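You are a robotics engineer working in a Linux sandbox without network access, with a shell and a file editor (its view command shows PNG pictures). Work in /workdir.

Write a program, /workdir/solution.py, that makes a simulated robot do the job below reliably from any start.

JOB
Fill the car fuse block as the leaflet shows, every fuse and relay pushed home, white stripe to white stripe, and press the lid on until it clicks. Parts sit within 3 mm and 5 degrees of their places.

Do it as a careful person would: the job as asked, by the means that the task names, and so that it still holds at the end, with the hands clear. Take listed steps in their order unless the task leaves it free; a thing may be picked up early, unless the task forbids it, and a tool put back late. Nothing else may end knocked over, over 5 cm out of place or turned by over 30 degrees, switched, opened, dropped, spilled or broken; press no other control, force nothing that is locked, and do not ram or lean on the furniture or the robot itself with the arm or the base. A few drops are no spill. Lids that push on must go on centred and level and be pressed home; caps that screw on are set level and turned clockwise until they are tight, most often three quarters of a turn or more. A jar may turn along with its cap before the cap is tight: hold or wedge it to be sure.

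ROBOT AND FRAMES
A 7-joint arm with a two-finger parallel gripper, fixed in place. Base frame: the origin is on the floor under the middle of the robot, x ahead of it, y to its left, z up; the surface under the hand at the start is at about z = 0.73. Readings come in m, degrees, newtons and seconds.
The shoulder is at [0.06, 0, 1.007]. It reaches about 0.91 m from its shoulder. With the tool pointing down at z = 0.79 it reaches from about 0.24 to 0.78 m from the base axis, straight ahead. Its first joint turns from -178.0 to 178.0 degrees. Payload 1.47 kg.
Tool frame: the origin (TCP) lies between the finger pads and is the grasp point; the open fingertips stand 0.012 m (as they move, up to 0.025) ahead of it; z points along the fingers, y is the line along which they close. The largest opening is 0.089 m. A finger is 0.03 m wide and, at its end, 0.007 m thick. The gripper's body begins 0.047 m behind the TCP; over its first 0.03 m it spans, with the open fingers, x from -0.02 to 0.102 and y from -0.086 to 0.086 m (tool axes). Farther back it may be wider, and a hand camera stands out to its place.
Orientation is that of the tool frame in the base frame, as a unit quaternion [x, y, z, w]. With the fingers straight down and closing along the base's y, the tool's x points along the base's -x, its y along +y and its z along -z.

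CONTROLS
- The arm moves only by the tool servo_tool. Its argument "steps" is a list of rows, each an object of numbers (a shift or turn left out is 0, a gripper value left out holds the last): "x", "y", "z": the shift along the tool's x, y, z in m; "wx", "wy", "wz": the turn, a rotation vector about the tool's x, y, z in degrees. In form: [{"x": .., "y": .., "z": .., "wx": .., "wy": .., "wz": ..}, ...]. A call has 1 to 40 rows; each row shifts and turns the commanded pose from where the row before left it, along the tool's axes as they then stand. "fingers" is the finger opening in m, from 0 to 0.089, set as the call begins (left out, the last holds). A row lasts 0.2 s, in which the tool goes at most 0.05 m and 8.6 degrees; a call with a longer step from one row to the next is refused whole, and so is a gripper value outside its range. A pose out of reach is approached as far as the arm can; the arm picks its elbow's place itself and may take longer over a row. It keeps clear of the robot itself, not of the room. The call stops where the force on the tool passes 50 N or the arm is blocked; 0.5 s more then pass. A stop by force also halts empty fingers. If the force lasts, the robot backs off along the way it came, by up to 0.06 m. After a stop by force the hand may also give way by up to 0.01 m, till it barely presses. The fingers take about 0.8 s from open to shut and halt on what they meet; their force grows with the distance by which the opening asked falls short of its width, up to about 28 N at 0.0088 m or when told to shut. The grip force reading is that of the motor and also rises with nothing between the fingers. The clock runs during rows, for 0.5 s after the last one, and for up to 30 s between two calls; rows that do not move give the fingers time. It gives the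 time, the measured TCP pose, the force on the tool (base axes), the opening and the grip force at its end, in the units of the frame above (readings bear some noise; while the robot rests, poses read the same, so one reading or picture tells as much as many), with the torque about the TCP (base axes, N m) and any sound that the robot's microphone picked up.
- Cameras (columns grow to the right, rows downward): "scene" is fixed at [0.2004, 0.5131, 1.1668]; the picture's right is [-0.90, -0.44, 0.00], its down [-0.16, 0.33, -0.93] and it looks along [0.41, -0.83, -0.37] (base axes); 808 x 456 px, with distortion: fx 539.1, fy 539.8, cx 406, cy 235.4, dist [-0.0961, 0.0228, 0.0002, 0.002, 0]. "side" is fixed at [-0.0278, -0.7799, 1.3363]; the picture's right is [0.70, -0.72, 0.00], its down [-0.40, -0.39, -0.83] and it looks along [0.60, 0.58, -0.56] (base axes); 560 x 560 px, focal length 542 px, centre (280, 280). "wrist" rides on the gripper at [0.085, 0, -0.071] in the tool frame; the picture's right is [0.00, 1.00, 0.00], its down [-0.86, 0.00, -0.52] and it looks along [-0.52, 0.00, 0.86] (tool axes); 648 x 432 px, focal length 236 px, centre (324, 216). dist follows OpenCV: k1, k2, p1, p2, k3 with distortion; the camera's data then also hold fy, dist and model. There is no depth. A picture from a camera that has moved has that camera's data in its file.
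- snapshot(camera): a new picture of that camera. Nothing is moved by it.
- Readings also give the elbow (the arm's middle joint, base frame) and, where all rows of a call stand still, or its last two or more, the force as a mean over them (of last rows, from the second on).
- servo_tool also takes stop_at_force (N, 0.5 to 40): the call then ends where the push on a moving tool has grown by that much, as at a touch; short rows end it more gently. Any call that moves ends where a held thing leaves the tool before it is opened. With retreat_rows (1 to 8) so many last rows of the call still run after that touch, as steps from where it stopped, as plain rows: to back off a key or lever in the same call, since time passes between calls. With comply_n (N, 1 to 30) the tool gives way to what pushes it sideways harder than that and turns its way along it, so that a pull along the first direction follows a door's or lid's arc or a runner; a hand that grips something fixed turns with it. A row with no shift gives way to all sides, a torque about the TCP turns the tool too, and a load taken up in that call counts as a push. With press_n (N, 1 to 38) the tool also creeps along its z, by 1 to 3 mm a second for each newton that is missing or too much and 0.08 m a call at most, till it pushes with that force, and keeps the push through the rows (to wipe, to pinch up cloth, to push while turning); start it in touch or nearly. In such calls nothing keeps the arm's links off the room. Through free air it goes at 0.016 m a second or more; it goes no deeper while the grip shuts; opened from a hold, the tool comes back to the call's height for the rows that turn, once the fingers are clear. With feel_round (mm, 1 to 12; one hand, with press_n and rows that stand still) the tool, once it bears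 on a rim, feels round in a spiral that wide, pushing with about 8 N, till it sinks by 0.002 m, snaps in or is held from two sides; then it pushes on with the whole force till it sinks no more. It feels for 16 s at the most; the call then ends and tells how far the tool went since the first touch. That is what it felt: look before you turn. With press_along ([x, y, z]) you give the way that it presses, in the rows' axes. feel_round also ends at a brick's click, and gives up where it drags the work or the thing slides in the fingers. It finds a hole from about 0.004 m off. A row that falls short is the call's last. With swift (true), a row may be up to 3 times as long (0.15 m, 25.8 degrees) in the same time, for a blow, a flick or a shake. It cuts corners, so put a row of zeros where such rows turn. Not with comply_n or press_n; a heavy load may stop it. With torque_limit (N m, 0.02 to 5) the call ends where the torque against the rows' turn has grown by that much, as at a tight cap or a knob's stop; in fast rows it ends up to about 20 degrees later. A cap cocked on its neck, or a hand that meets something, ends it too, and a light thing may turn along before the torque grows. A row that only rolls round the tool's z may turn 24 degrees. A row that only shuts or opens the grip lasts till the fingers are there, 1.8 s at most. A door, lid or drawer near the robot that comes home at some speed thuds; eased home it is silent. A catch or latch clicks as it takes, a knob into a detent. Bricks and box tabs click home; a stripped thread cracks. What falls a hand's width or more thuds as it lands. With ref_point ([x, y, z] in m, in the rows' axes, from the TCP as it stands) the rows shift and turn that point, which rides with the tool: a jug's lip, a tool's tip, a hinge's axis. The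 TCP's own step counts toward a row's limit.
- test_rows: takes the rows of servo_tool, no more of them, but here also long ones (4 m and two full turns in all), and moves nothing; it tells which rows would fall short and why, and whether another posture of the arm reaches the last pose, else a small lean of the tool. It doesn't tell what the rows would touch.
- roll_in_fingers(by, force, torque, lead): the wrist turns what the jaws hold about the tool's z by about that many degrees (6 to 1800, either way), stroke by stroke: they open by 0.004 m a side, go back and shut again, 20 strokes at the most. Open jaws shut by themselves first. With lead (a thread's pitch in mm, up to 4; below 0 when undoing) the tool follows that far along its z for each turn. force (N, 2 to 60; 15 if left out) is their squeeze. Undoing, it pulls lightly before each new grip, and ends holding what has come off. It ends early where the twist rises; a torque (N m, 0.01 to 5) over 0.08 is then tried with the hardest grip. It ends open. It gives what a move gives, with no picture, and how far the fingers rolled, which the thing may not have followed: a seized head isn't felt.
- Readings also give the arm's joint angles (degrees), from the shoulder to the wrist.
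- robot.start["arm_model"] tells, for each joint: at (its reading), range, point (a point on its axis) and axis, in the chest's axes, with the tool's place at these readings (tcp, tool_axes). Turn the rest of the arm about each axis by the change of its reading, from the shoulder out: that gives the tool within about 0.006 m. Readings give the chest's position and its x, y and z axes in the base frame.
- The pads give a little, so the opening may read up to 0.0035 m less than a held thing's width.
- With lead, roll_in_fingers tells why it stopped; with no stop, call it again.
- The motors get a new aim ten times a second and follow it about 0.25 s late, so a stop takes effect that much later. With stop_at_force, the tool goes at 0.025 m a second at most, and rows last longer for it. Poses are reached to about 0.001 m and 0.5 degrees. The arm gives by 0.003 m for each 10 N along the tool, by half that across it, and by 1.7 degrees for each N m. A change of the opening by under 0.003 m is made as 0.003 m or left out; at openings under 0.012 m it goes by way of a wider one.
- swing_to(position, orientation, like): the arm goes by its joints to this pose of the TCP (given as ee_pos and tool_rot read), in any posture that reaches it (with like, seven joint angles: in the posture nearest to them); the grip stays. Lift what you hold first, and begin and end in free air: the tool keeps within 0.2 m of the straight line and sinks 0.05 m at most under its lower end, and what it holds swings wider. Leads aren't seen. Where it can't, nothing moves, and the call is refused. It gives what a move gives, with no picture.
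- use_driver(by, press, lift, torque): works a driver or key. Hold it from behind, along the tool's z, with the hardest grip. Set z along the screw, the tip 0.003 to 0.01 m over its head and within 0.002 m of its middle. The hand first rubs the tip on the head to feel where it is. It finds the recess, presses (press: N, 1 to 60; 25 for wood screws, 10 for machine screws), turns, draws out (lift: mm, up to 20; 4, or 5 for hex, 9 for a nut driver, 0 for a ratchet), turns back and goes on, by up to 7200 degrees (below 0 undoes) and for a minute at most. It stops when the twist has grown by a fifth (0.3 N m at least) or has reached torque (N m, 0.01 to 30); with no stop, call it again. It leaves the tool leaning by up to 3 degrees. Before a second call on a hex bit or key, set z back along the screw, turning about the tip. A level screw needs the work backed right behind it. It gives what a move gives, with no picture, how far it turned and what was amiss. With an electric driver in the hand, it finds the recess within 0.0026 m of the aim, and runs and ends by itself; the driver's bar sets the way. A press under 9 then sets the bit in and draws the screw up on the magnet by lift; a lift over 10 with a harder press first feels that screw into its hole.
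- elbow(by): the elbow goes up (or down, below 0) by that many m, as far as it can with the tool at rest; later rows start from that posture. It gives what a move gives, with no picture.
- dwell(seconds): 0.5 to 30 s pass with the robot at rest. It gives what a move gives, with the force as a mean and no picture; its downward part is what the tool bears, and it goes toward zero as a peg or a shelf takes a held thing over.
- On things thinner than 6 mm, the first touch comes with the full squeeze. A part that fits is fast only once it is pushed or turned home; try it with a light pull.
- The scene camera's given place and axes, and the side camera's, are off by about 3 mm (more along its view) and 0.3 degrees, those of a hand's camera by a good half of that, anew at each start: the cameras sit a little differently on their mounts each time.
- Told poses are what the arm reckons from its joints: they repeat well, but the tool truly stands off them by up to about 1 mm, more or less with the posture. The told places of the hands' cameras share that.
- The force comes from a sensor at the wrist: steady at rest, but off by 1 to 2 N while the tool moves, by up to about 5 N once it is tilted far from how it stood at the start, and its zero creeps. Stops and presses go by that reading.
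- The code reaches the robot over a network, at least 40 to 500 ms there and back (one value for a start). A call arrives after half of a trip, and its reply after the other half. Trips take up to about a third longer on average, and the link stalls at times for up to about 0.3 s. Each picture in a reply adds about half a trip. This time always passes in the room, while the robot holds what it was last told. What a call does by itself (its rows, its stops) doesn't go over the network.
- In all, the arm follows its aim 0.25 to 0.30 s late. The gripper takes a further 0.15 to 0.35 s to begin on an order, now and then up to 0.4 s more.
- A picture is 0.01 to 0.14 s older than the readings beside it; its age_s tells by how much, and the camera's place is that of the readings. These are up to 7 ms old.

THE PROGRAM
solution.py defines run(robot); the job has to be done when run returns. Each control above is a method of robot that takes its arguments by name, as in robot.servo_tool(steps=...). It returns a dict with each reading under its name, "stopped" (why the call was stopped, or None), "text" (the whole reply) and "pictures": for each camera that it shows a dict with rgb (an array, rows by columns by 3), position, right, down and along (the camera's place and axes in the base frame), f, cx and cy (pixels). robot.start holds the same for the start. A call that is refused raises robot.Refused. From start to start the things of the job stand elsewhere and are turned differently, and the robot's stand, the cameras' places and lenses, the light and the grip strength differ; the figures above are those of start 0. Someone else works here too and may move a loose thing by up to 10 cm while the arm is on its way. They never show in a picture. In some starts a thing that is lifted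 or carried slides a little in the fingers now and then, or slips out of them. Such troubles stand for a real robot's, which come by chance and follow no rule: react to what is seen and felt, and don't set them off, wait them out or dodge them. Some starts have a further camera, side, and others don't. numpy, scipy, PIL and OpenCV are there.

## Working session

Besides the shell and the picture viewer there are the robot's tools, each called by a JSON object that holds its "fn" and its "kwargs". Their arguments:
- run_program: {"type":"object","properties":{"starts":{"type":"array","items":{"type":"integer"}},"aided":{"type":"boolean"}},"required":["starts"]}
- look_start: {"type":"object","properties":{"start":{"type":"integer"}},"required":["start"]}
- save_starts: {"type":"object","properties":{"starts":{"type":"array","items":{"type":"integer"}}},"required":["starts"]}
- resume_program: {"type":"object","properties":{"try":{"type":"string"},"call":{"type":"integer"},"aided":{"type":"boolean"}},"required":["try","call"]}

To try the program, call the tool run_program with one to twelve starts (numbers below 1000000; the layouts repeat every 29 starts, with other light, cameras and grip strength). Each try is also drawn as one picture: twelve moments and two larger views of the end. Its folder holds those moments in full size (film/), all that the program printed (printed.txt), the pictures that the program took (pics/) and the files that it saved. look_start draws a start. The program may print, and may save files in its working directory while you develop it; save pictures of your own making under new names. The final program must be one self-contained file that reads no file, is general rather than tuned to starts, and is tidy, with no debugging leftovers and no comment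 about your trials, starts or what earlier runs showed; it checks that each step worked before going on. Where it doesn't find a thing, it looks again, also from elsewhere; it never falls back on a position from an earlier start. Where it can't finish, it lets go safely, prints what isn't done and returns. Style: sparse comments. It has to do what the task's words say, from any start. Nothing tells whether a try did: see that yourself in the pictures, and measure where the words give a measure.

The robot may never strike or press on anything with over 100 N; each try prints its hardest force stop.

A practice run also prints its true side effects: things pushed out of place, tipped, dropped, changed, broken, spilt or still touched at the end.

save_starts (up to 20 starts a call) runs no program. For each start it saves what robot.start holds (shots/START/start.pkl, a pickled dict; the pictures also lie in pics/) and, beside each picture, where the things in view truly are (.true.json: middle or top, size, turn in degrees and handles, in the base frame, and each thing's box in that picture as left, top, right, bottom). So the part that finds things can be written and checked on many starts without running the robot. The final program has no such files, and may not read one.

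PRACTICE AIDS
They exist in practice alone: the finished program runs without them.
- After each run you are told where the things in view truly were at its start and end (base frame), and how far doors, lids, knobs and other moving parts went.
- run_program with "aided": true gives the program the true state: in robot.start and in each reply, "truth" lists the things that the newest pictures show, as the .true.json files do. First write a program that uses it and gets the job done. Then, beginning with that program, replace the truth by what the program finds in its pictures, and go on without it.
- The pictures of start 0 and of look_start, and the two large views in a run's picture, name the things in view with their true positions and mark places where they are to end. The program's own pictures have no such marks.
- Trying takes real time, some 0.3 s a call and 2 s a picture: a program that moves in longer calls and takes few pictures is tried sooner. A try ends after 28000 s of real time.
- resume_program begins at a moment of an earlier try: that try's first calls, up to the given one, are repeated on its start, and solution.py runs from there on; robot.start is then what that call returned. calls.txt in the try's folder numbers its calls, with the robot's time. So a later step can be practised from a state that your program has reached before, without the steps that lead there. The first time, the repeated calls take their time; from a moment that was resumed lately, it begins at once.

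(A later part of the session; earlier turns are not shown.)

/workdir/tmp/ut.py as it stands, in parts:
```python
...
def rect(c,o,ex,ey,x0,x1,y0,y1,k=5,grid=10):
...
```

View /workdir/tmp/m.png

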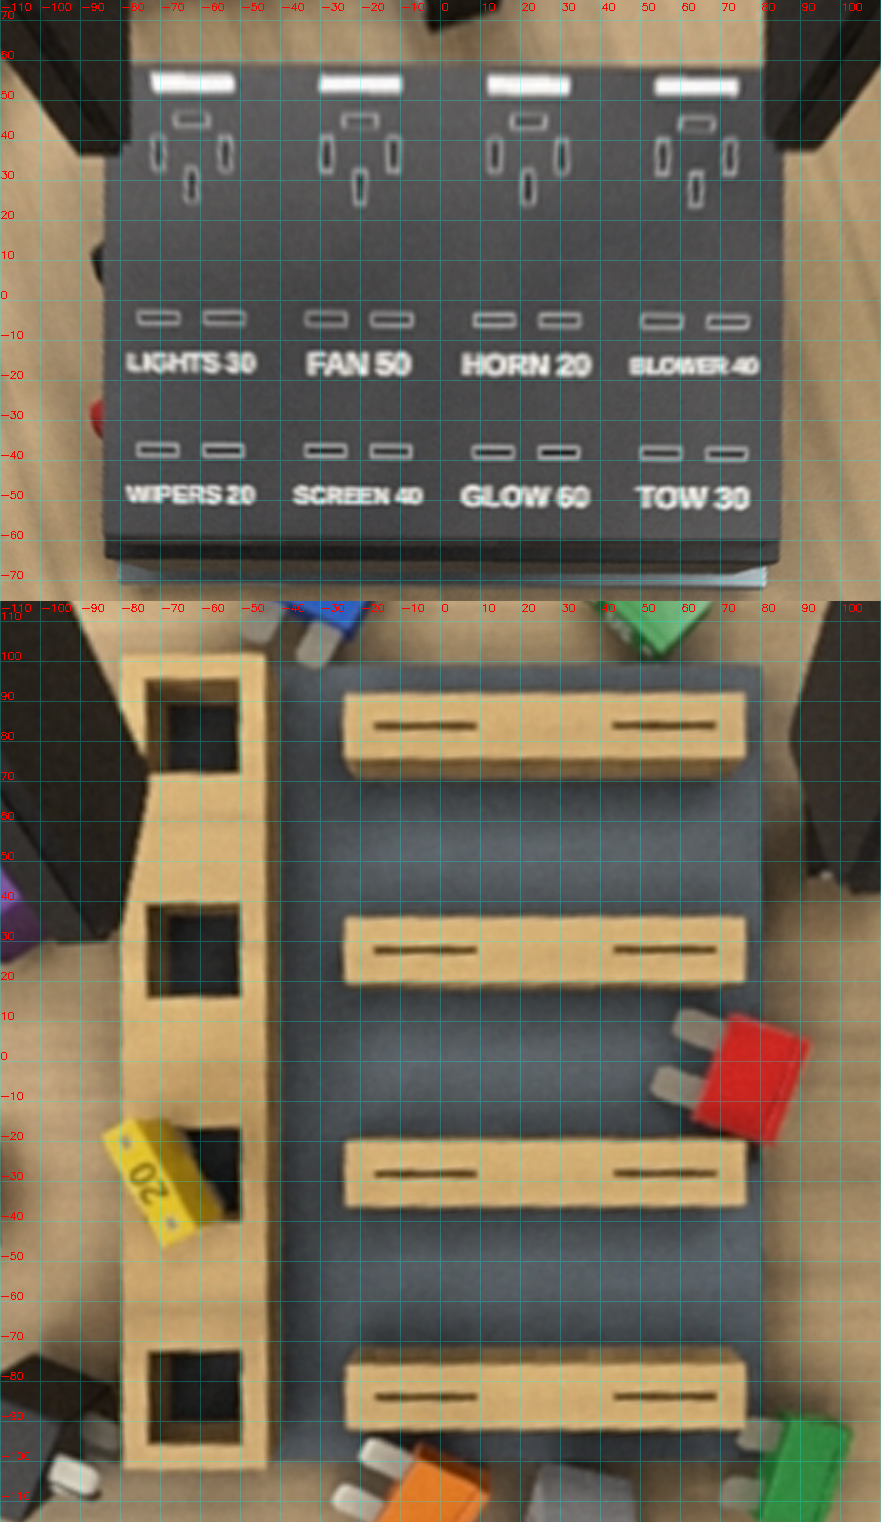

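```bash
cd /workdir; mkdir -p src exp; cat > src/a_base.py <<'E'
"""Fills the car fuse block as the leaflet shows and presses its lid on."""
import itertools

import cv2
import numpy as np
from scipy import ndimage
from scipy.optimize import least_squares
from scipy.spatial.transform import Rotation

MM = 0.001
X, Y, Z = np.eye(3)


# ---------------------------------------------------------------- poses

def unit(v):
    v = np.asarray(v, float)
    return v / (np.linalg.norm(v, axis=-1, keepdims=True) + 1e-12)


def rot(axis, degrees):
    """Rotation matrix (or a stack of them) about a unit axis."""
    a = np.radians(np.asarray(degrees, float))[..., None, None]
    k = np.array([[0, -axis[2], axis[1]], [axis[2], 0, -axis[0]], [-axis[1], axis[0], 0]])
    return np.eye(3) + np.sin(a) * k + (1 - np.cos(a)) * (k @ k)


def pose(p=(0, 0, 0), r=np.eye(3)):
    p, r = np.asarray(p, float), np.asarray(r, float)
    t = np.zeros(np.broadcast_shapes(p.shape[:-1], r.shape[:-2]) + (4, 4))
    t[..., :3, :3], t[..., :3, 3], t[..., 3, 3] = r, p, 1
    return t


def inv(t):
    r = np.swapaxes(t[..., :3, :3], -1, -2)
    return pose(-(r @ t[..., :3, 3:])[..., 0], r)


def apply(t, points):
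    return np.asarray(points, float) @ t[:3, :3].T + t[:3, 3]


def apply_all(ts, points):
    return points @ np.swapaxes(ts[..., :3, :3], -1, -2) + ts[..., None, :3, 3]


def shifted(t, d):
    return pose(t[..., :3, 3] + d, t[..., :3, :3])


def nudged(t, d):
    """Shifts t by d[:3] and turns it in place by the rotation vector d[3:]."""
    return pose(t[:3, 3] + d[:3], cv2.Rodrigues(np.asarray(d[3:], float))[0] @ t[:3, :3])


def rotvec(r):
    return Rotation.from_matrix(r).as_rotvec()


def gap(a, b):
    """Distance and angle in degrees between two poses."""
    return np.linalg.norm(a[:3, 3] - b[:3, 3]), np.degrees(np.linalg.norm(rotvec(a[:3, :3].T @ b[:3, :3])))


def turn_between(axis, a, b):
    """Degrees about axis that take a to b."""
    a = a - (a @ axis)[..., None] * axis
    b = b - (b @ axis)[..., None] * axis
    return np.degrees(np.arctan2(np.cross(a, b) @ axis, (a * b).sum(-1)))


def wrap(degrees):
    return (degrees + 180) % 360 - 180


DOWN = np.diag([-1.0, 1.0, -1.0])
E
cat > src/b_kin.py <<'E'


# ---------------------------------------------------------------- kinematics

class Kinematics:
    """Forward and closed-form inverse kinematics from the robot's own arm model."""

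    def __init__(self, start):
        model = start["arm_model"]
        chest = pose(start["chest position"], np.array(start["chest axes"]).T)
        self.low, self.high = np.array(model["range"]).T
        self.axes = unit(np.array(model["axis"]) @ chest[:3, :3].T)
        self.points = apply(chest, model["point"])
        self.tool = chest @ pose(model["tcp"], np.array(model["tool_axes"]).T)
        back = self.links(-np.array(model["at"]))
        self.axes = np.array([t[:3, :3] @ a for t, a in zip(back, self.axes)])
        self.points = np.array([apply(t, p) for t, p in zip(back, self.points)])
        self.tool = back[-1] @ self.tool
        self.shoulder = self.points[1]

    def joint(self, i, q):
        r = rot(self.axes[i], q)
        return pose(self.points[i] - r @ self.points[i], r)

    def links(self, q):
        return list(itertools.accumulate((self.joint(i, q[..., i]) for i in range(7)), np.matmul))

    def forward(self, q):
        return self.links(q)[-1] @ self.tool

    def two_turns(self, i, a, b, sign):
        """Angles of the crossed joints i and i + 1 that take the direction a to b."""
        u, v = self.axes[i], self.axes[i + 1]
        along_u, along_v = b @ u, a @ v
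        rest = 1 - along_u ** 2 - along_v ** 2
        across = sign * np.sqrt(np.where(rest < -1e-4, np.nan, np.abs(rest)))
        mid = along_u[..., None] * u + along_v[..., None] * v + across[..., None] * np.cross(u, v)
        return turn_between(u, mid, b), turn_between(v, a, mid)

    def inverse(self, tools, last=np.arange(-170.0, 171, 5)):
        """Postures (tools, choices, 7) for angles of the last joint; NaN where there is none."""
        q7 = np.broadcast_to(last, (len(tools), np.shape(last)[-1]))[..., None, None]
        hand = (tools @ inv(self.tool))[:, None, None, None] @ self.joint(6, -q7)
        elbow, wrist, axis = self.points[3], self.points[5], self.axes[3]
        seen = apply_all(inv(hand), self.shoulder[None])[..., 0, :] - wrist
        upper, fore = self.shoulder - elbow, wrist - elbow
        cos = (upper @ upper + fore @ fore - (seen ** 2).sum(-1)) / (2 * np.linalg.norm(upper) * np.linalg.norm(fore))
        q4 = (turn_between(axis, fore, upper) % 360) - np.degrees(np.arccos(np.where(np.abs(cos) > 1, np.nan, cos)))
        bent = rot(axis, -q4) @ upper - fore
        q5, q6 = self.two_turns(4, unit(seen), unit(bent), np.array([[1], [-1]]))
        r = hand[..., :3, :3] @ rot(self.axes[5], -q6) @ rot(self.axes[4], -q5) @ rot(axis, -q4)
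        aim = r @ self.axes[2]
        q1, q2 = self.two_turns(0, np.broadcast_to(self.axes[2], aim.shape), aim, np.array([1, -1]))
        left = rot(self.axes[1], -q2) @ rot(self.axes[0], -q1) @ r
        q3 = turn_between(self.axes[2], self.axes[1], left @ self.axes[1])
        return np.stack(np.broadcast_arrays(q1, q2, q3, q4, q5, q6, q7), -1).reshape(len(tools), -1, 7)
E
python3 - <<'E'
exec(open('src/a_base.py').read()+open('src/b_kin.py').read())
import pickle,time
np.set_printoptions(precision=4,suppress=True,linewidth=200)
for s in (0,4):
    d=pickle.load(open(f'shots/{s}/start.pkl','rb'))
    k=Kinematics(d); print(k.points,k.axes,k.tool,sep='\n') if s==0 else 0
    q=np.array(d['joint angles']); T=k.forward(q); print(T[:3,3],d['ee_pos'])
    Q=k.inverse(T[None],np.array([q[6]]))[0]; print(q,Q,sep='\n')
    Q=k.inverse(T[None])[0]; Q=Q[np.isfinite(Q).all(1)]; print(len(Q),np.abs(k.forward(Q)-T).max())
    t=time.time(); k.inverse(np.repeat(T[None],100,0)); print(time.time()-t)
E
```

```text
[[ 0.06    0.0001  1.0073]
 [ 0.06    0.0001  1.0073]
 [ 0.06    0.0001  1.3003]
 [ 0.1125  0.0002  1.3003]
 [ 0.0349  0.0001  1.6428]
 [ 0.0349  0.0001  1.6428]
 [-0.041   0.0001  1.7398]]
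[[ 0.      0.      1.    ]
 [-0.0004  1.      0.    ]
 [-0.     -0.      1.    ]
 [-0.0004  1.      0.    ]
 [ 0.      0.      1.    ]
 [-0.0004  1.      0.    ]
 [ 0.      0.      1.    ]]
[[-1.      0.0004  0.     -0.041 ]
 [-0.0004 -1.      0.      0.0001]
 [ 0.      0.      1.      1.8895]
 [ 0.      0.      0.      1.    ]]
[ 0.4971 -0.1936  0.987 ] [0.4974, -0.1936, 0.9867]
[-16.5   1.   -7.5 112.5   0.2  66.6 155.9]
[[ 156.1693 -120.2618    0.0851  112.4982  179.8     172.3281  155.9   ]
 [ -23.8295  120.262  -179.9143  112.4982  179.8     172.3281  155.9   ]
 [ 163.4413   -0.9985  172.5588  112.4982    0.2002   66.6006  155.9   ]
 [ -16.4968    0.9988   -7.5031  112.4982    0.2002   66.6006  155.9   ]]
148 0.00012181618242934622
0.027222156524658203
[ 0.463  -0.0044  0.9927] [0.4626, -0.0041, 0.9927]
[  84.9   63.1 -116.5  122.1   53.5   95.6  134.4]
[[-171.9779 -121.884     0.0092  122.1091  126.5151 -179.8114  134.4   ]
 [   8.0169  121.8792 -179.9936  122.1091  126.5151 -179.8114  134.4   ]
 [ -95.0832  -63.1069   63.4889  122.1091   53.4961   95.6021  134.4   ]
 [  84.9118   63.102  -116.5089  122.1091   53.4961   95.6021  134.4   ]]
196 9.087068648577779e-05
0.02558279037475586
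```

```bash
cd /workdir; cat > exp/arm0.py <<'E'
import pickle
np.set_printoptions(precision=2,suppress=True,linewidth=200)
class Arm:
    def __init__(s,r):
        s.r=r; s.last=r.start; s.kin=Kinematics(r.start); s.out={}
    @property
    def T(s): return pose(s.last['ee_pos'],Rotation.from_quat(s.last['tool_rot']).as_matrix())
    @property
    def q(s): return np.array(s.last['joint angles'])
    def rep(s,tag,T=None):
        l=s.last
        extra=[x for x in l['text'].split('\n') if x.split(':')[0] not in('time_s','ee_pos','tool_rot','wrist_force','moment','grip_width','grip_force','joint angles','elbow','chest position','chest axes')]
        e='' if T is None else f"err {(s.T[:3,3]-T[:3,3])*1000} {np.degrees(rotvec(s.T[:3,:3]@T[:3,:3].T))}"
        print(tag,l['time_s'],l['ee_pos'],e,'F',l['wrist_force'],'w',l['grip_width'],l['grip_force'],l['stopped'] or '',extra or '')
    def rows(s,T,step=.04,T0=None):
        T0=s.T if T0 is None else T0; d,a=gap(T0,T); n=int(max(1,np.ceil(d/step),np.ceil(a/8)))
        rv=rotvec(T0[:3,:3].T@T[:3,:3])/n; R=T0[:3,:3]; rows=[]
        for i in range(n):
            rows.append(dict(zip(('x','y','z','wx','wy','wz'),map(float,[*(R.T@(T[:3,3]-T0[:3,3])/n),*np.degrees(rv)])))); R=R@Rotation.from_rotvec(rv).as_matrix()
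        return rows
    def go(s,T,step=.04,still=0,tag='go',**k):
        s.last=s.r.servo_tool(steps=s.rows(T,step)+[dict(x=0)]*still,**k)
        if tag: s.rep(tag,T)
    def grip(s,w,n=1,tag='grip'):
        s.last=s.r.servo_tool(steps=[dict(x=0)]*n,fingers=w)
        if tag: s.rep(tag)
    def swing(s,T,tag='swing'):
        Q=s.kin.inverse(T[None])[0]; m=np.minimum(Q-s.kin.low,s.kin.high-Q).min(1)
        Q=Q[m>8]; 
        if not len(Q): print('no ik'); return
        el=apply_all(s.kin.links(Q)[2],s.kin.points[3:4])[:,0,2]
        q=Q[np.argmin(np.abs(Q-s.q).sum(1)*.1-el*1000+np.abs(Q[:,2])*.3)]
        try: s.last=s.r.swing_to(position=T[:3,3].tolist(),orientation=Rotation.from_matrix(T[:3,:3]).as_quat().tolist(),like=q.tolist())
        except s.r.Refused as e: print('refused',e); return
        if tag: s.rep(tag,T); print('   ',q,s.q-q)
    def snap(s,name,cam='wrist'):
        r=s.r.snapshot(camera=cam); s.out[name]=dict(r['pictures'][cam],T=s.T,w=s.last['grip_width'],truth=r.get('truth')); return r
    def truth(s,name,near=None,cam='wrist'):
        r=s.r.snapshot(camera=cam)
        for t in r['truth']:
            if name in t['name'] and (near is None or np.linalg.norm(np.array(t['centre'])[:2]-near[:2])<.05): print('   truth',t['name'],t['centre'],t['yaw'],t['tilt'],t['foot_top_z'])
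    def save(s): pickle.dump(s.out,open('out.pkl','wb'))
def tip(w): return .012+np.sqrt(.055**2-(.035465-(.0889-w)/2)**2)-.042039
E
cat > exp/e1.py <<'E'
def run(robot):
    a=Arm(robot); c=robot.start['pictures']['scene']
    def show(tag,dist,angs):
        for g in angs:
            z=c['down']; y=-c['right']; R=np.c_[np.cross(y,z),y,z]; R=Rotation.from_matrix(R).as_matrix()@rot(Z,g)
            a.swing(pose(c['position']+dist*c['along'],R),tag='sw' if tag=='open' else None); a.snap(f'{tag}{g}','scene')
    show('open',.25,[0,90])
    T=a.T; a.go(shifted(T,.1*c['down']+.15*c['along'])); a.snap('far90','scene'); a.go(a.T@pose(r=rot(Z,-90)));a.snap('far0','scene')
    a.grip(.04); show('w40',.17,[0,90]); a.snap('w40')
    a.grip(.0); a.snap('w0'); a.grip(.025)
    a.swing(pose([.55,.1,.95],DOWN))
    R=rot(Z,-151+180)@DOWN
    G=pose([.579,.013,.776-.012+.0247],R)
    a.swing(shifted(G,[0,0,.05])); a.go(G,.01); a.go(G); a.grip(0); a.grip(0); a.go(shifted(G,[0,0,.1]),.02); a.snap('held'); a.truth('yellow',G[:3,3])
    a.swing(pose([.4,.25,1.0],DOWN))
    show('fuse',.17,[0,90])
    a.swing(pose([.55,.1,.95],DOWN))
    B=pose([.628,-.282,.77],rot(Z,-19.3))
    P=B@pose([.021,-.0045,.0216-.012+.0247],DOWN)
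    a.swing(shifted(P,[0,0,.08])); a.go(shifted(P,[0,0,.017])); a.go(shifted(P,[0,0,.017])); a.snap('above')
    for i in range(10):
        a.go(shifted(P,[0,0,.014-.002*i]),.002,stop_at_force=25,still=2,tag=f'in{14-2*i}')
    a.snap('in');a.truth('yellow',P[:3,3])
    a.grip(.02); a.go(shifted(P,[0,0,.04])); a.snap('after'); a.truth('yellow',P[:3,3]); a.truth('car')
    a.save()
E
cat src/a_base.py src/b_kin.py exp/arm0.py exp/e1.py > solution.py
```

```text
(no output)
```

{"fn": "run_program", "kwargs": {"starts": [0], "aided": true}}

```text
start 0: the program ran to its end; ended at 99 s after 53 calls; force stops 0; side effects: none; picture: runs/005_start0/film.png
truly, at the start (base frame, m): car fuse block middle [0.628, -0.282, 0.75], turned -19.0 degrees; green maxi fuse middle [0.739, -0.111, 0.734], turned -134.0 degrees; red maxi fuse middle [0.605, -0.126, 0.743], turned -20.0 degrees; yellow maxi fuse middle [0.579, 0.013, 0.758], turned -151.0 degrees; orange maxi fuse middle [0.491, -0.042, 0.74], turned -31.0 degrees; yellow maxi fuse middle [0.72, 0.079, 0.734], turned -55.0 degrees; orange maxi fuse middle [0.571, 0.09, 0.734], turned 0.0 degrees; blue maxi fuse middle [0.732, -0.015, 0.737], turned 65.0 degrees; green maxi fuse middle [0.499, -0.141, 0.741], turned -17.0 degrees; grey cube relay middle [0.48, -0.091, 0.748], turned 168.0 degrees; black cube relay middle [0.677, -0.165, 0.744], turned -89.0 degrees; black cube relay middle [0.508, 0.052, 0.744], turned -113.0 degrees; purple cube relay middle [0.649, 0.073, 0.744], turned 123.0 degrees; fuse block lid middle [0.484, -0.538, 0.758], turned -15.0 degrees; fuse and relay board middle [0.607, -0.052, 0.742], turned -90.0 degrees
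truly, at the end (base frame, m): car fuse block middle [0.628, -0.282, 0.75], turned -19.0 degrees; green maxi fuse middle [0.739, -0.111, 0.734], turned -134.0 degrees; red maxi fuse middle [0.605, -0.126, 0.743], turned -20.0 degrees; yellow maxi fuse middle [0.646, -0.294, 0.774], turned 161.0 degrees; orange maxi fuse middle [0.491, -0.042, 0.74], turned -31.0 degrees; yellow maxi fuse middle [0.72, 0.079, 0.734], turned -55.0 degrees; orange maxi fuse middle [0.571, 0.09, 0.734], turned 0.0 degrees; blue maxi fuse middle [0.732, -0.015, 0.737], turned 65.0 degrees; green maxi fuse middle [0.499, -0.141, 0.741], turned -17.0 degrees; grey cube relay middle [0.48, -0.091, 0.748], turned 168.0 degrees; black cube relay middle [0.677, -0.165, 0.744], turned -89.0 degrees; black cube relay middle [0.508, 0.052, 0.744], turned -113.0 degrees; purple cube relay middle [0.649, 0.073, 0.744], turned 123.0 degrees; fuse block lid middle [0.484, -0.538, 0.758], turned -15.0 degrees; fuse and relay board middle [0.607, -0.052, 0.742], turned -90.0 degrees; fuse block leaflet middle [0.935, -0.311, 0.863], turned -92.0 degrees
f: [20.0, -360.0]"]
in12 78.4 [0.6464, -0.2937, 0.8178] err [ 0.07 -0.51  1.5 ] [-0.09  0.13 -0.04] F [-0.8, -1.4, 2.0] w 0.0088 27.6  ['mean force: [-0.81, -1.0, 1.77]', "joints allow a turn about the tool's z of: [20.0, -360.0]"]
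in10 80.1 [0.6465, -0.2935, 0.8145] err [ 0.17 -0.31  0.2 ] [-0.23  0.04 -0.15] F [-0.8, -2.6, 3.0] w 0.0088 28.1  ['mean force: [-0.81, -2.47, 3.28]', "joints allow a turn about the tool's z of: [20.0, -360.0]"]
in8 81.7 [0.6466, -0.2937, 0.8142] err [ 0.27 -0.51  1.9 ] [0.04 0.23 0.19] F [-2.5, -1.9, 6.1] w 0.0088 28.3  ['mean force: [-2.49, -1.78, 6.18]', "joints allow a turn about the tool's z of: [20.0, -360.0]"]
in6 83.3 [0.6465, -0.2937, 0.813] err [ 0.17 -0.51  2.7 ] [-0.17 -0.32  0.07] F [-3.3, -1.7, 9.4] w 0.0088 27.9  ['mean force: [-3.39, -1.45, 9.3]', "joints allow a turn about the tool's z of: [20.0, -360.0]"]
in4 85.2 [0.6464, -0.2936, 0.8093] err [ 0.07 -0.41  1.  ] [-0.02 -0.11 -0.04] F [-3.5, -1.9, 9.9] w 0.0088 27.7  ['mean force: [-3.56, -1.77, 10.27]', "joints allow a turn about the tool's z of: [20.0, -360.0]", 'heard: snap']
in2 86.9 [0.6464, -0.2935, 0.8081] err [ 0.07 -0.31  1.8 ] [-0.02 -0.11 -0.04] F [-5.8, -0.8, 13.8] w 0.0088 27.7  ['mean force: [-5.86, -0.66, 13.78]', "joints allow a turn about the tool's z of: [20.0, -360.0]"]
in0 88.5 [0.6463, -0.2934, 0.808] err [-0.03 -0.21  3.7 ] [-0.06 -0.34 -0.04] F [-8.1, 0.2, 19.0] w 0.0088 27.8  ['mean force: [-8.23, 0.15, 18.99]', "joints allow a turn about the tool's z of: [20.0, -360.0]"]
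in-2 90.5 [0.6464, -0.2935, 0.808] err [ 0.07 -0.31  5.7 ] [0.   0.   0.19] F [-13.8, 3.1, 28.2] w 0.0088 27.9  ['mean force: [-13.51, 3.26, 27.76]', "joints allow a turn about the tool's z of: [20.0, -360.0]"]
in-4 92.5 [0.6473, -0.2939, 0.8062] err [ 0.97 -0.71  5.9 ] [ 0.11 -0.02  0.3 ] F [-15.8, 4.3, 34.7] w 0.0088 27.2  ['mean force: [-15.81, 4.53, 34.78]', "joints allow a turn about the tool's z of: [20.0, -360.0]"]
   truth yellow maxi fuse [0.646, -0.294, 0.774] 161.0 0 [0.757, 0.792]
grip 96.0 [0.6473, -0.2939, 0.806]  F [-0.1, -0.6, -0.1] w 0.0195 0.0  ['mean force: [0.01, -0.69, 0.14]', "joints allow a turn about the tool's z of: [20.0, -360.0]"]
go 97.1 [0.6449, -0.2897, 0.8194] err [ -1.43   3.49 -24.9 ] [ 0.66  0.47 -0.4 ] F [-0.2, -0.3, -0.4] w 0.0195 0.1  ["joints allow a turn about the tool's z of: [20.0, -360.0]"]
   truth yellow maxi fuse [0.646, -0.294, 0.774] 161.0 0 [0.757, 0.792]
   truth car fuse block [0.628, -0.282, 0.75] -19.0 0 [0.73, 0.77]
```

```bash
cd /workdir; sed -e 's/"joints allow[^"]*"//' -e "s/'mean force[^']*'//" runs/005_start0/printed.txt | head -36 | cut -c1-200; python3 - <<'E'
import sys; sys.path.insert(0,'tmp')
from ut import *
o=pickle.load(open('runs/005_start0/out.pkl','rb'))
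def v(n,ax,x0,x1,y0,y1,k,off=0,g=10):
    T=o[n]['T']; return rect(o[n],T[:3,3]+off*T[:3,1-ax],T[:3,ax],-T[:3,2],x0,x1,y0,y1,k,g)
for n in o: 
    if 'dist' in o[n]: T=o[n]['T']; print(n,T[:3,:3].T@(o[n]['position']-T[:3,3]))
r1=np.hstack([v('far0',1,-100,100,-30,230,3,g=20),v('far90',0,-100,140,-30,230,3,g=20)])
r2=np.hstack([v('w400',1,-70,70,-30,70,6),v('w4090',0,-30,50,-30,70,6,off=-.025)])
w=min(r1.shape[1],r2.shape[1])
cv2.imwrite('tmp/m.png',np.vstack([r1[:,:w],r2[:,:w]]))
E
```

```text
sw 5.5 [0.3014, 0.3048, 1.0734] err [-0.43  0.38 -0.3 ] [-0.3   0.07  0.07] F [1.2, -0.7, 0.1] w 0.0888 0.1  
    [ 46.29 -23.54  -5.55 126.02  19.8   72.48 -80.  ] [-1.09  0.24  1.05 -0.22  0.3   0.42 -0.2 ]
sw 8.8 [0.3023, 0.3045, 1.074] err [0.48 0.07 0.3 ] [-0.22  0.03 -0.12] F [1.1, -0.9, -0.5] w 0.0888 0.1  
    [ 46.28 -23.54  -5.53 126.03  19.81  72.48  10.  ] [ 0.12  0.24 -0.07 -0.33 -0.21  0.22  0.3 ]
go 11.0 [0.3464, 0.2129, 0.9243] err [-0.48  0.12 -1.03] [0.11 0.   0.1 ] F [1.6, -1.2, -0.3] w 0.0888 0.1  []
go 14.8 [0.3463, 0.2133, 0.9245] err [-0.1  0.4  0.2] [ 0.2  -0.21  0.1 ] F [1.3, -1.2, -0.4] w 0.0888 0.0  []
grip 17.2 [0.3465, 0.2131, 0.9246]  F [1.5, -1.2, 0.0] w 0.0397 0.0  [, ]
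grip 24.8 [0.2693, 0.3709, 1.1034]  F [0.9, -1.0, 0.1] w 0.0 21.9  [, ]
grip 26.7 [0.2692, 0.3709, 1.1034]  F [0.8, -1.1, 0.3] w 0.0248 0.2  [, ]
swing 31.3 [0.5499, 0.0996, 0.9503] err [-0.1 -0.4  0.3] [0.23 0.   0.11] F [0.1, -0.5, -0.1] w 0.0248 0.2  
    [ -19.13    7.82   32.1   111.81   -4.72   61.63 -165.  ] [ 1.03 -0.22 -1.2  -0.01  0.52 -0.03 -0.5 ]
swing 38.5 [0.5792, 0.0132, 0.8389] err [0.2 0.2 0.2] [-0.03  0.11 -0.04] F [0.1, -0.3, 0.3] w 0.0248 0.0  
    [ -6.34  18.81   8.2  115.45  -3.67  45.97 155.  ] [ 2.14 -0.11 -2.2  -0.15  0.87  0.23 -0.5 ]
go 40.6 [0.5793, 0.0128, 0.7886] err [ 0.3 -0.2 -0.1] [-0.03  0.11 -0.04] F [0.1, -0.4, 0.4] w 0.0248 0.0  []
go 41.6 [0.579, 0.0126, 0.7888] err [ 0.  -0.4  0.1] [ 0.2  -0.3  -0.04] F [-0.2, 0.0, 0.0] w 0.0248 0.1  []
grip 43.2 [0.5786, 0.0137, 0.7878]  F [-0.2, 0.1, 0.1] w 0.0088 28.4  [, ]
grip 44.2 [0.5786, 0.0137, 0.7878]  F [-0.4, -0.1, 0.3] w 0.0088 27.8  [, ]
go 46.3 [0.5789, 0.0131, 0.8889] err [-0.1  0.1  0.2] [ 0.    0.   -0.04] F [0.0, -0.5, 0.0] w 0.0088 27.8  []
   truth yellow maxi fuse [0.579, 0.012, 0.86] -151.0 4 [0.842, 0.877]
swing 54.0 [0.3998, 0.2505, 0.9996] err [-0.2  0.5 -0.4] [-0.34  0.23  0.11] F [-0.1, -0.2, -0.1] w 0.0088 28.1  
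    [  27.57  -10.32    8.13  122.5     1.57   67.73 -145.  ] [ 1.13  0.32 -0.93 -0.3  -0.37  0.37  0.3 ]
swing 65.0 [0.5502, 0.0999, 0.95] err [ 0.2 -0.1  0. ] [-0.23 -0.11  0.  ] F [-0.2, -0.3, -0.1] w 0.0088 27.8  
    [ -19.13    7.82   32.1   111.81   -4.72   61.63 -165.  ] [ 2.53 -0.22 -2.6  -0.01  0.22 -0.03 -0.2 ]
swing 72.4 [0.6463, -0.2932, 0.8842] err [-0.03 -0.01 -0.1 ] [ 0.13  0.09 -0.04] F [0.2, -0.2, -0.2] w 0.0088 28.0  
    [-13.23  43.34 -20.79  70.74  15.17  68.54 165.  ] [ 1.53  0.56 -2.61 -0.34  2.03  0.56 -0.9 ]
go 73.7 [0.6476, -0.2934, 0.8221] err [ 1.27 -0.21  0.8 ] [ 0.09 -0.13 -0.04] F [1.0, -0.4, 0.3] w 0.0088 28.0  []
go 74.7 [0.6453, -0.2926, 0.8201] err [-1.03  0.59 -1.2 ] [ 0.13  0.09 -0.04] F [0.0, -0.4, -0.1] w 0.0088 27.8  []
in14 76.8 [0.6459, -0.2934, 0.8189] err [-0.43 -0.21  0.6 ] [-0.38 -0.17 -0.04] F [0.0, 0.0, 1.0] w 0.0088 27.5  [, ]
in12 78.4 [0.6464, -0.2937, 0.8178] err [ 0.07 -0.51  1.5 ] [-0.09  0.13 -0.04] F [-0.8, -1.4, 2.0] w 0.0088 27.6  [, ]
in10 80.1 [0.6465, -0.2935, 0.8145] err [ 0.17 -0.31  0.2 ] [-0.23  0.04 -0.15] F [-0.8, -2.6, 3.0] w 0.0088 28.1  [, ]
in8 81.7 [0.6466, -0.2937, 0.8142] err [ 0.27 -0.51  1.9 ] [0.04 0.23 0.19] F [-2.5, -1.9, 6.1] w 0.0088 28.3  [, ]
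in6 83.3 [0.6465, -0.2937, 0.813] err [ 0.17 -0.51  2.7 ] [-0.17 -0.32  0.07] F [-3.3, -1.7, 9.4] w 0.0088 27.9  [, ]
in4 85.2 [0.6464, -0.2936, 0.8093] err [ 0.07 -0.41  1.  ] [-0.02 -0.11 -0.04] F [-3.5, -1.9, 9.9] w 0.0088 27.7  [, , 'heard: snap']
in2 86.9 [0.6464, -0.2935, 0.8081] err [ 0.07 -0.31  1.8 ] [-0.02 -0.11 -0.04] F [-5.8, -0.8, 13.8] w 0.0088 27.7  [, ]
in0 88.5 [0.6463, -0.2934, 0.808] err [-0.03 -0.21  3.7 ] [-0.06 -0.34 -0.04] F [-8.1, 0.2, 19.0] w 0.0088 27.8  [, ]
in-2 90.5 [0.6464, -0.2935, 0.808] err [ 0.07 -0.31  5.7 ] [0.   0.   0.19] F [-13.8, 3.1, 28.2] w 0.0088 27.9  [, ]
open0 [ 0.2496  0.0002 -0.0015]
open90 [-0.0011 -0.25   -0.0005]
far90 [-0.0005 -0.4    -0.1013]
far0 [ 0.3997  0.0012 -0.1006]
w400 [0.169  0.0008 0.    ]
w4090 [ 0.0003 -0.1704 -0.0006]
fuse0 [ 0.1701 -0.0001 -0.0004]
fuse90 [ 0.0006 -0.1696  0.0003]
```

View /workdir/tmp/m.png

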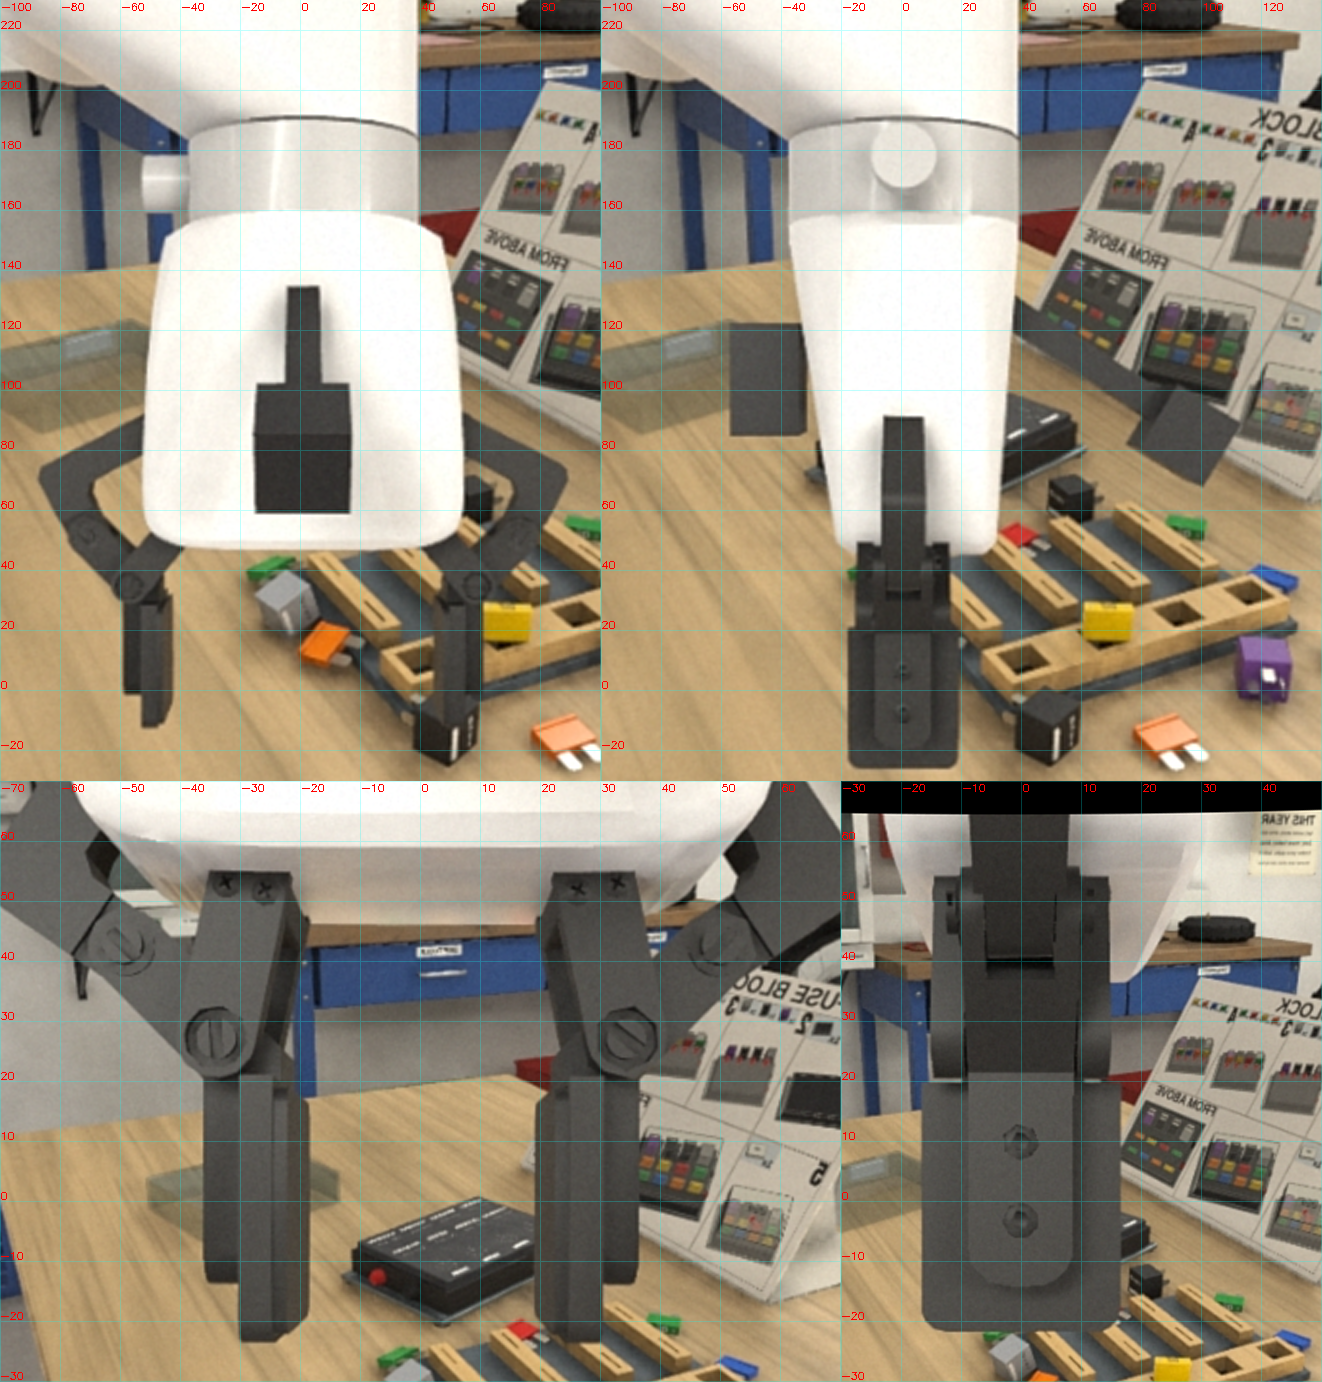

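```bash
cd /workdir; python3 - <<'E'
import sys; sys.path.insert(0,'tmp')
from ut import *
o=pickle.load(open('runs/005_start0/out.pkl','rb'))
def v(n,ax,x0,x1,y0,y1,k,off=0,g=10):
    T=o[n]['T']; return rect(o[n],T[:3,3]+off*T[:3,1-ax],T[:3,ax],-T[:3,2],x0,x1,y0,y1,k,g)
for n in o: 
    if 'dist' not in o[n]: T=o[n]['T']; c=o[n]; print(n,1000*T[:3,:3].T@(o[n]['position']-T[:3,3]),T[:3,:3].T@c['along'],T[:3,:3].T@c['right'],c['position'])
for s in range(6):
    d=pickle.load(open(f'shots/{s}/start.pkl','rb')); c=d['pictures']['wrist']; R=Rot.from_quat(d['tool_rot']).as_matrix()
    print(s,1000*R.T@(c['position']-d['ee_pos']),R.T@c['along'],R.T@c['right'])
r1=np.hstack([v('fuse0',1,-20,20,-55,0,10,off=.0146,g=5),v('fuse90',0,-25,25,-55,0,10,off=-.0045,g=5)])
f=lambda n:cv2.resize(o[n]['rgb'][130:330,224:424,::-1],(450,450),interpolation=cv2.INTER_CUBIC)
r2=np.hstack([f('held'),f('above')]); r3=np.hstack([f('w40'),f('w0')])
cv2.imwrite('tmp/m.png',np.vstack([r1[:,:900],r2,r3]))
E
```

```text
w40 [ 86.5942  -1.4382 -71.0351] [-0.5167  0.0002  0.8562] [0.002  1.     0.0009] [0.3582 0.3864 1.17  ]
w0 [ 86.5697  -1.1646 -71.2976] [-0.5148 -0.0002  0.8574] [0.0006 1.     0.0006] [0.3582 0.3864 1.17  ]
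held [ 86.6956  -0.9365 -71.1   ] [-0.5186 -0.0006  0.855 ] [-0.      0.9999  0.0006] [ 0.5035 -0.0297  0.96  ]
above [ 86.6776  -0.9956 -71.2019] [-0.5184  0.0005  0.8552] [-0.0003  0.9999 -0.001 ] [ 0.5633 -0.265   0.8915]
in [ 86.5061  -0.8704 -71.2733] [-0.5179 -0.0004  0.8555] [-0.0014  1.     -0.0004] [ 0.5652 -0.2667  0.8775]
after [ 86.3912  -1.0441 -71.7165] [-0.5174  0.0022  0.8557] [ 0.0003  1.0001 -0.0024] [ 0.5638 -0.2624  0.8921]
0 [ 86.5  -1.4 -71.1] [-0.5172  0.0013  0.8559] [-0.0002  1.     -0.0017]
1 [ 86.5606  -1.0683 -70.8711] [-0.518   0.0015  0.8554] [ 0.0012  1.     -0.0009]
2 [ 86.6  -0.8 -71. ] [-0.5162  0.0016  0.8565] [-0.0005  1.     -0.002 ]
3 [ 86.5  -0.7 -70.5] [-0.5186 -0.0005  0.855 ] [-0.0005  1.      0.0004]
4 [ 86.6021  -0.8424 -71.1043] [-0.5179 -0.0008  0.8554] [0.0004 1.     0.0011]
5 [ 86.4  -0.8 -71.1] [-0.5163 -0.0007  0.8565] [-0.0008  1.      0.0003]
```

View /workdir/tmp/m.png

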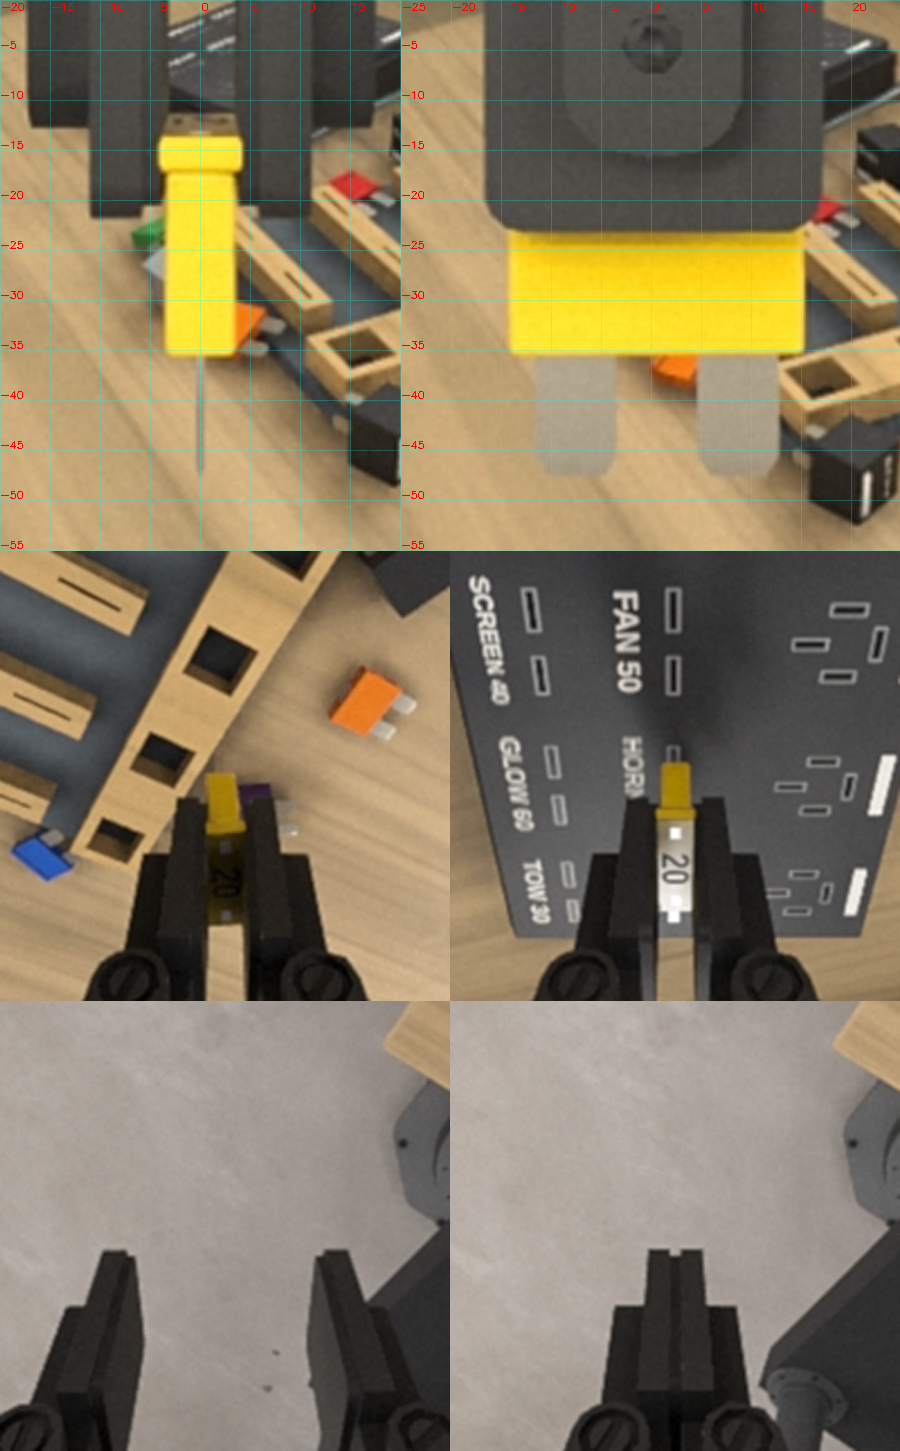

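```bash
cd /workdir; python3 - <<'E'
s=open('exp/arm0.py').read()
s=s.replace("s.out={}","s.out={}; s.cmd=s.T")
s=s.replace("'chest axes')]","'chest axes','mean force',\"joints allow a turn about the tool's z of\")]")
s=s.replace("T0=s.T if T0 is None else T0;","T0=s.cmd if T0 is None else T0;")
s=s.replace("""*still,**k)
""","""*still,**k); s.cmd=s.T if s.last['stopped'] else T
""")
s=s.replace("        if tag: s.rep(tag,T); print('   ',q,s.q-q)","        s.cmd=T\n        if tag: s.rep(tag,T)")
s=s.replace("def swing(s,T,tag='swing')","def swing(s,T,tag=None)").replace("still=0,tag='go'","still=0,tag=None").replace("n=1,tag='grip'","n=1,tag=None")
open('exp/arm0.py','w').write(s)
E
cat > exp/e2.py <<'E'
def run(robot):
    a=Arm(robot)
    a.grip(.03)
    for ax,t in [(Y,0),(Y,15),(Y,30),(Y,45),(Y,55),(Y,-15),(Y,-30),(Y,-45),(Y,-60),(Y,-70),(Y,-77),(X,20),(X,40)]:
        R=(rot(Z,90) if t>0 and ax is Y else np.eye(3))@DOWN@rot(ax,-t)
        R=(rot(Z,170) if t<0 else np.eye(3))@R
        h=.775 if abs(t)<50 else .79
        a.swing(pose([.55,.25,.85],R)); a.go(pose([.55,.25,h],R),.02)
        a.go(pose([.55,.25,.735],R),.0015,stop_at_force=3,tag=f'touch {ax} {t} camz {R[2,0]:.2f}')
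        T=a.T; a.go(shifted(T,[0,0,.04]),.02,still=2,tag='  up')
    a.grip(.025)
    a.swing(pose([.55,.1,.95],DOWN))
    R=rot(Z,-151+180)@DOWN
    G=pose([.579,.013,.776-.012+.0247],R)
    a.swing(shifted(G,[0,0,.05])); a.go(G,.01,2); a.grip(0); a.go(shifted(G,[0,0,.1]),.02); a.truth('yellow',G[:3,3])
    def probe(P,offs,tag):
        a.swing(shifted(P,[0,0,.08])); a.go(shifted(P,[0,0,.017]),.02,2)
        for dx,dy in offs:
            Q=P@pose([dx*MM,dy*MM,0])
            a.go(shifted(Q,[0,0,.017]),.02,1); a.go(shifted(Q,[0,0,.006]),.002,3)
            print(tag,dx,dy,'pos',(inv(P)@a.T)[:3,3]*1000,'F',P[:3,:3].T@a.last['wrist_force'],a.last.get('heard',''))
            a.go(shifted(Q,[0,0,.017]),.005)
        a.truth('yellow',P[:3,3]); a.go(shifted(P,[0,0,.1]))
    D=pose([.607,-.052,.754],rot(Z,-90))
    probe(D@pose([-.004,-.028,.0216-.012+.0247],DOWN),[(0,y) for y in (0,.5,-.5,1,-1,1.5,-1.5,2,-2,3,-3)]+[(x,0) for x in (1,-1,2,-2,3,-3)],'board')
    B=pose([.628,-.282,.77],rot(Z,-19.3))
    probe(B@pose([.021,-.0045,.0216-.012+.0247],DOWN),[(0,y) for y in (0,.5,-.5,1,-1,1.5,-1.5,2,-2,3,-3)]+[(x,-.5) for x in (1,-1,2,-2,3,-3)],'block')
    print(a.last.keys())
E
cat src/a_base.py src/b_kin.py exp/arm0.py exp/e2.py > solution.py
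```

```text
(no output)
```

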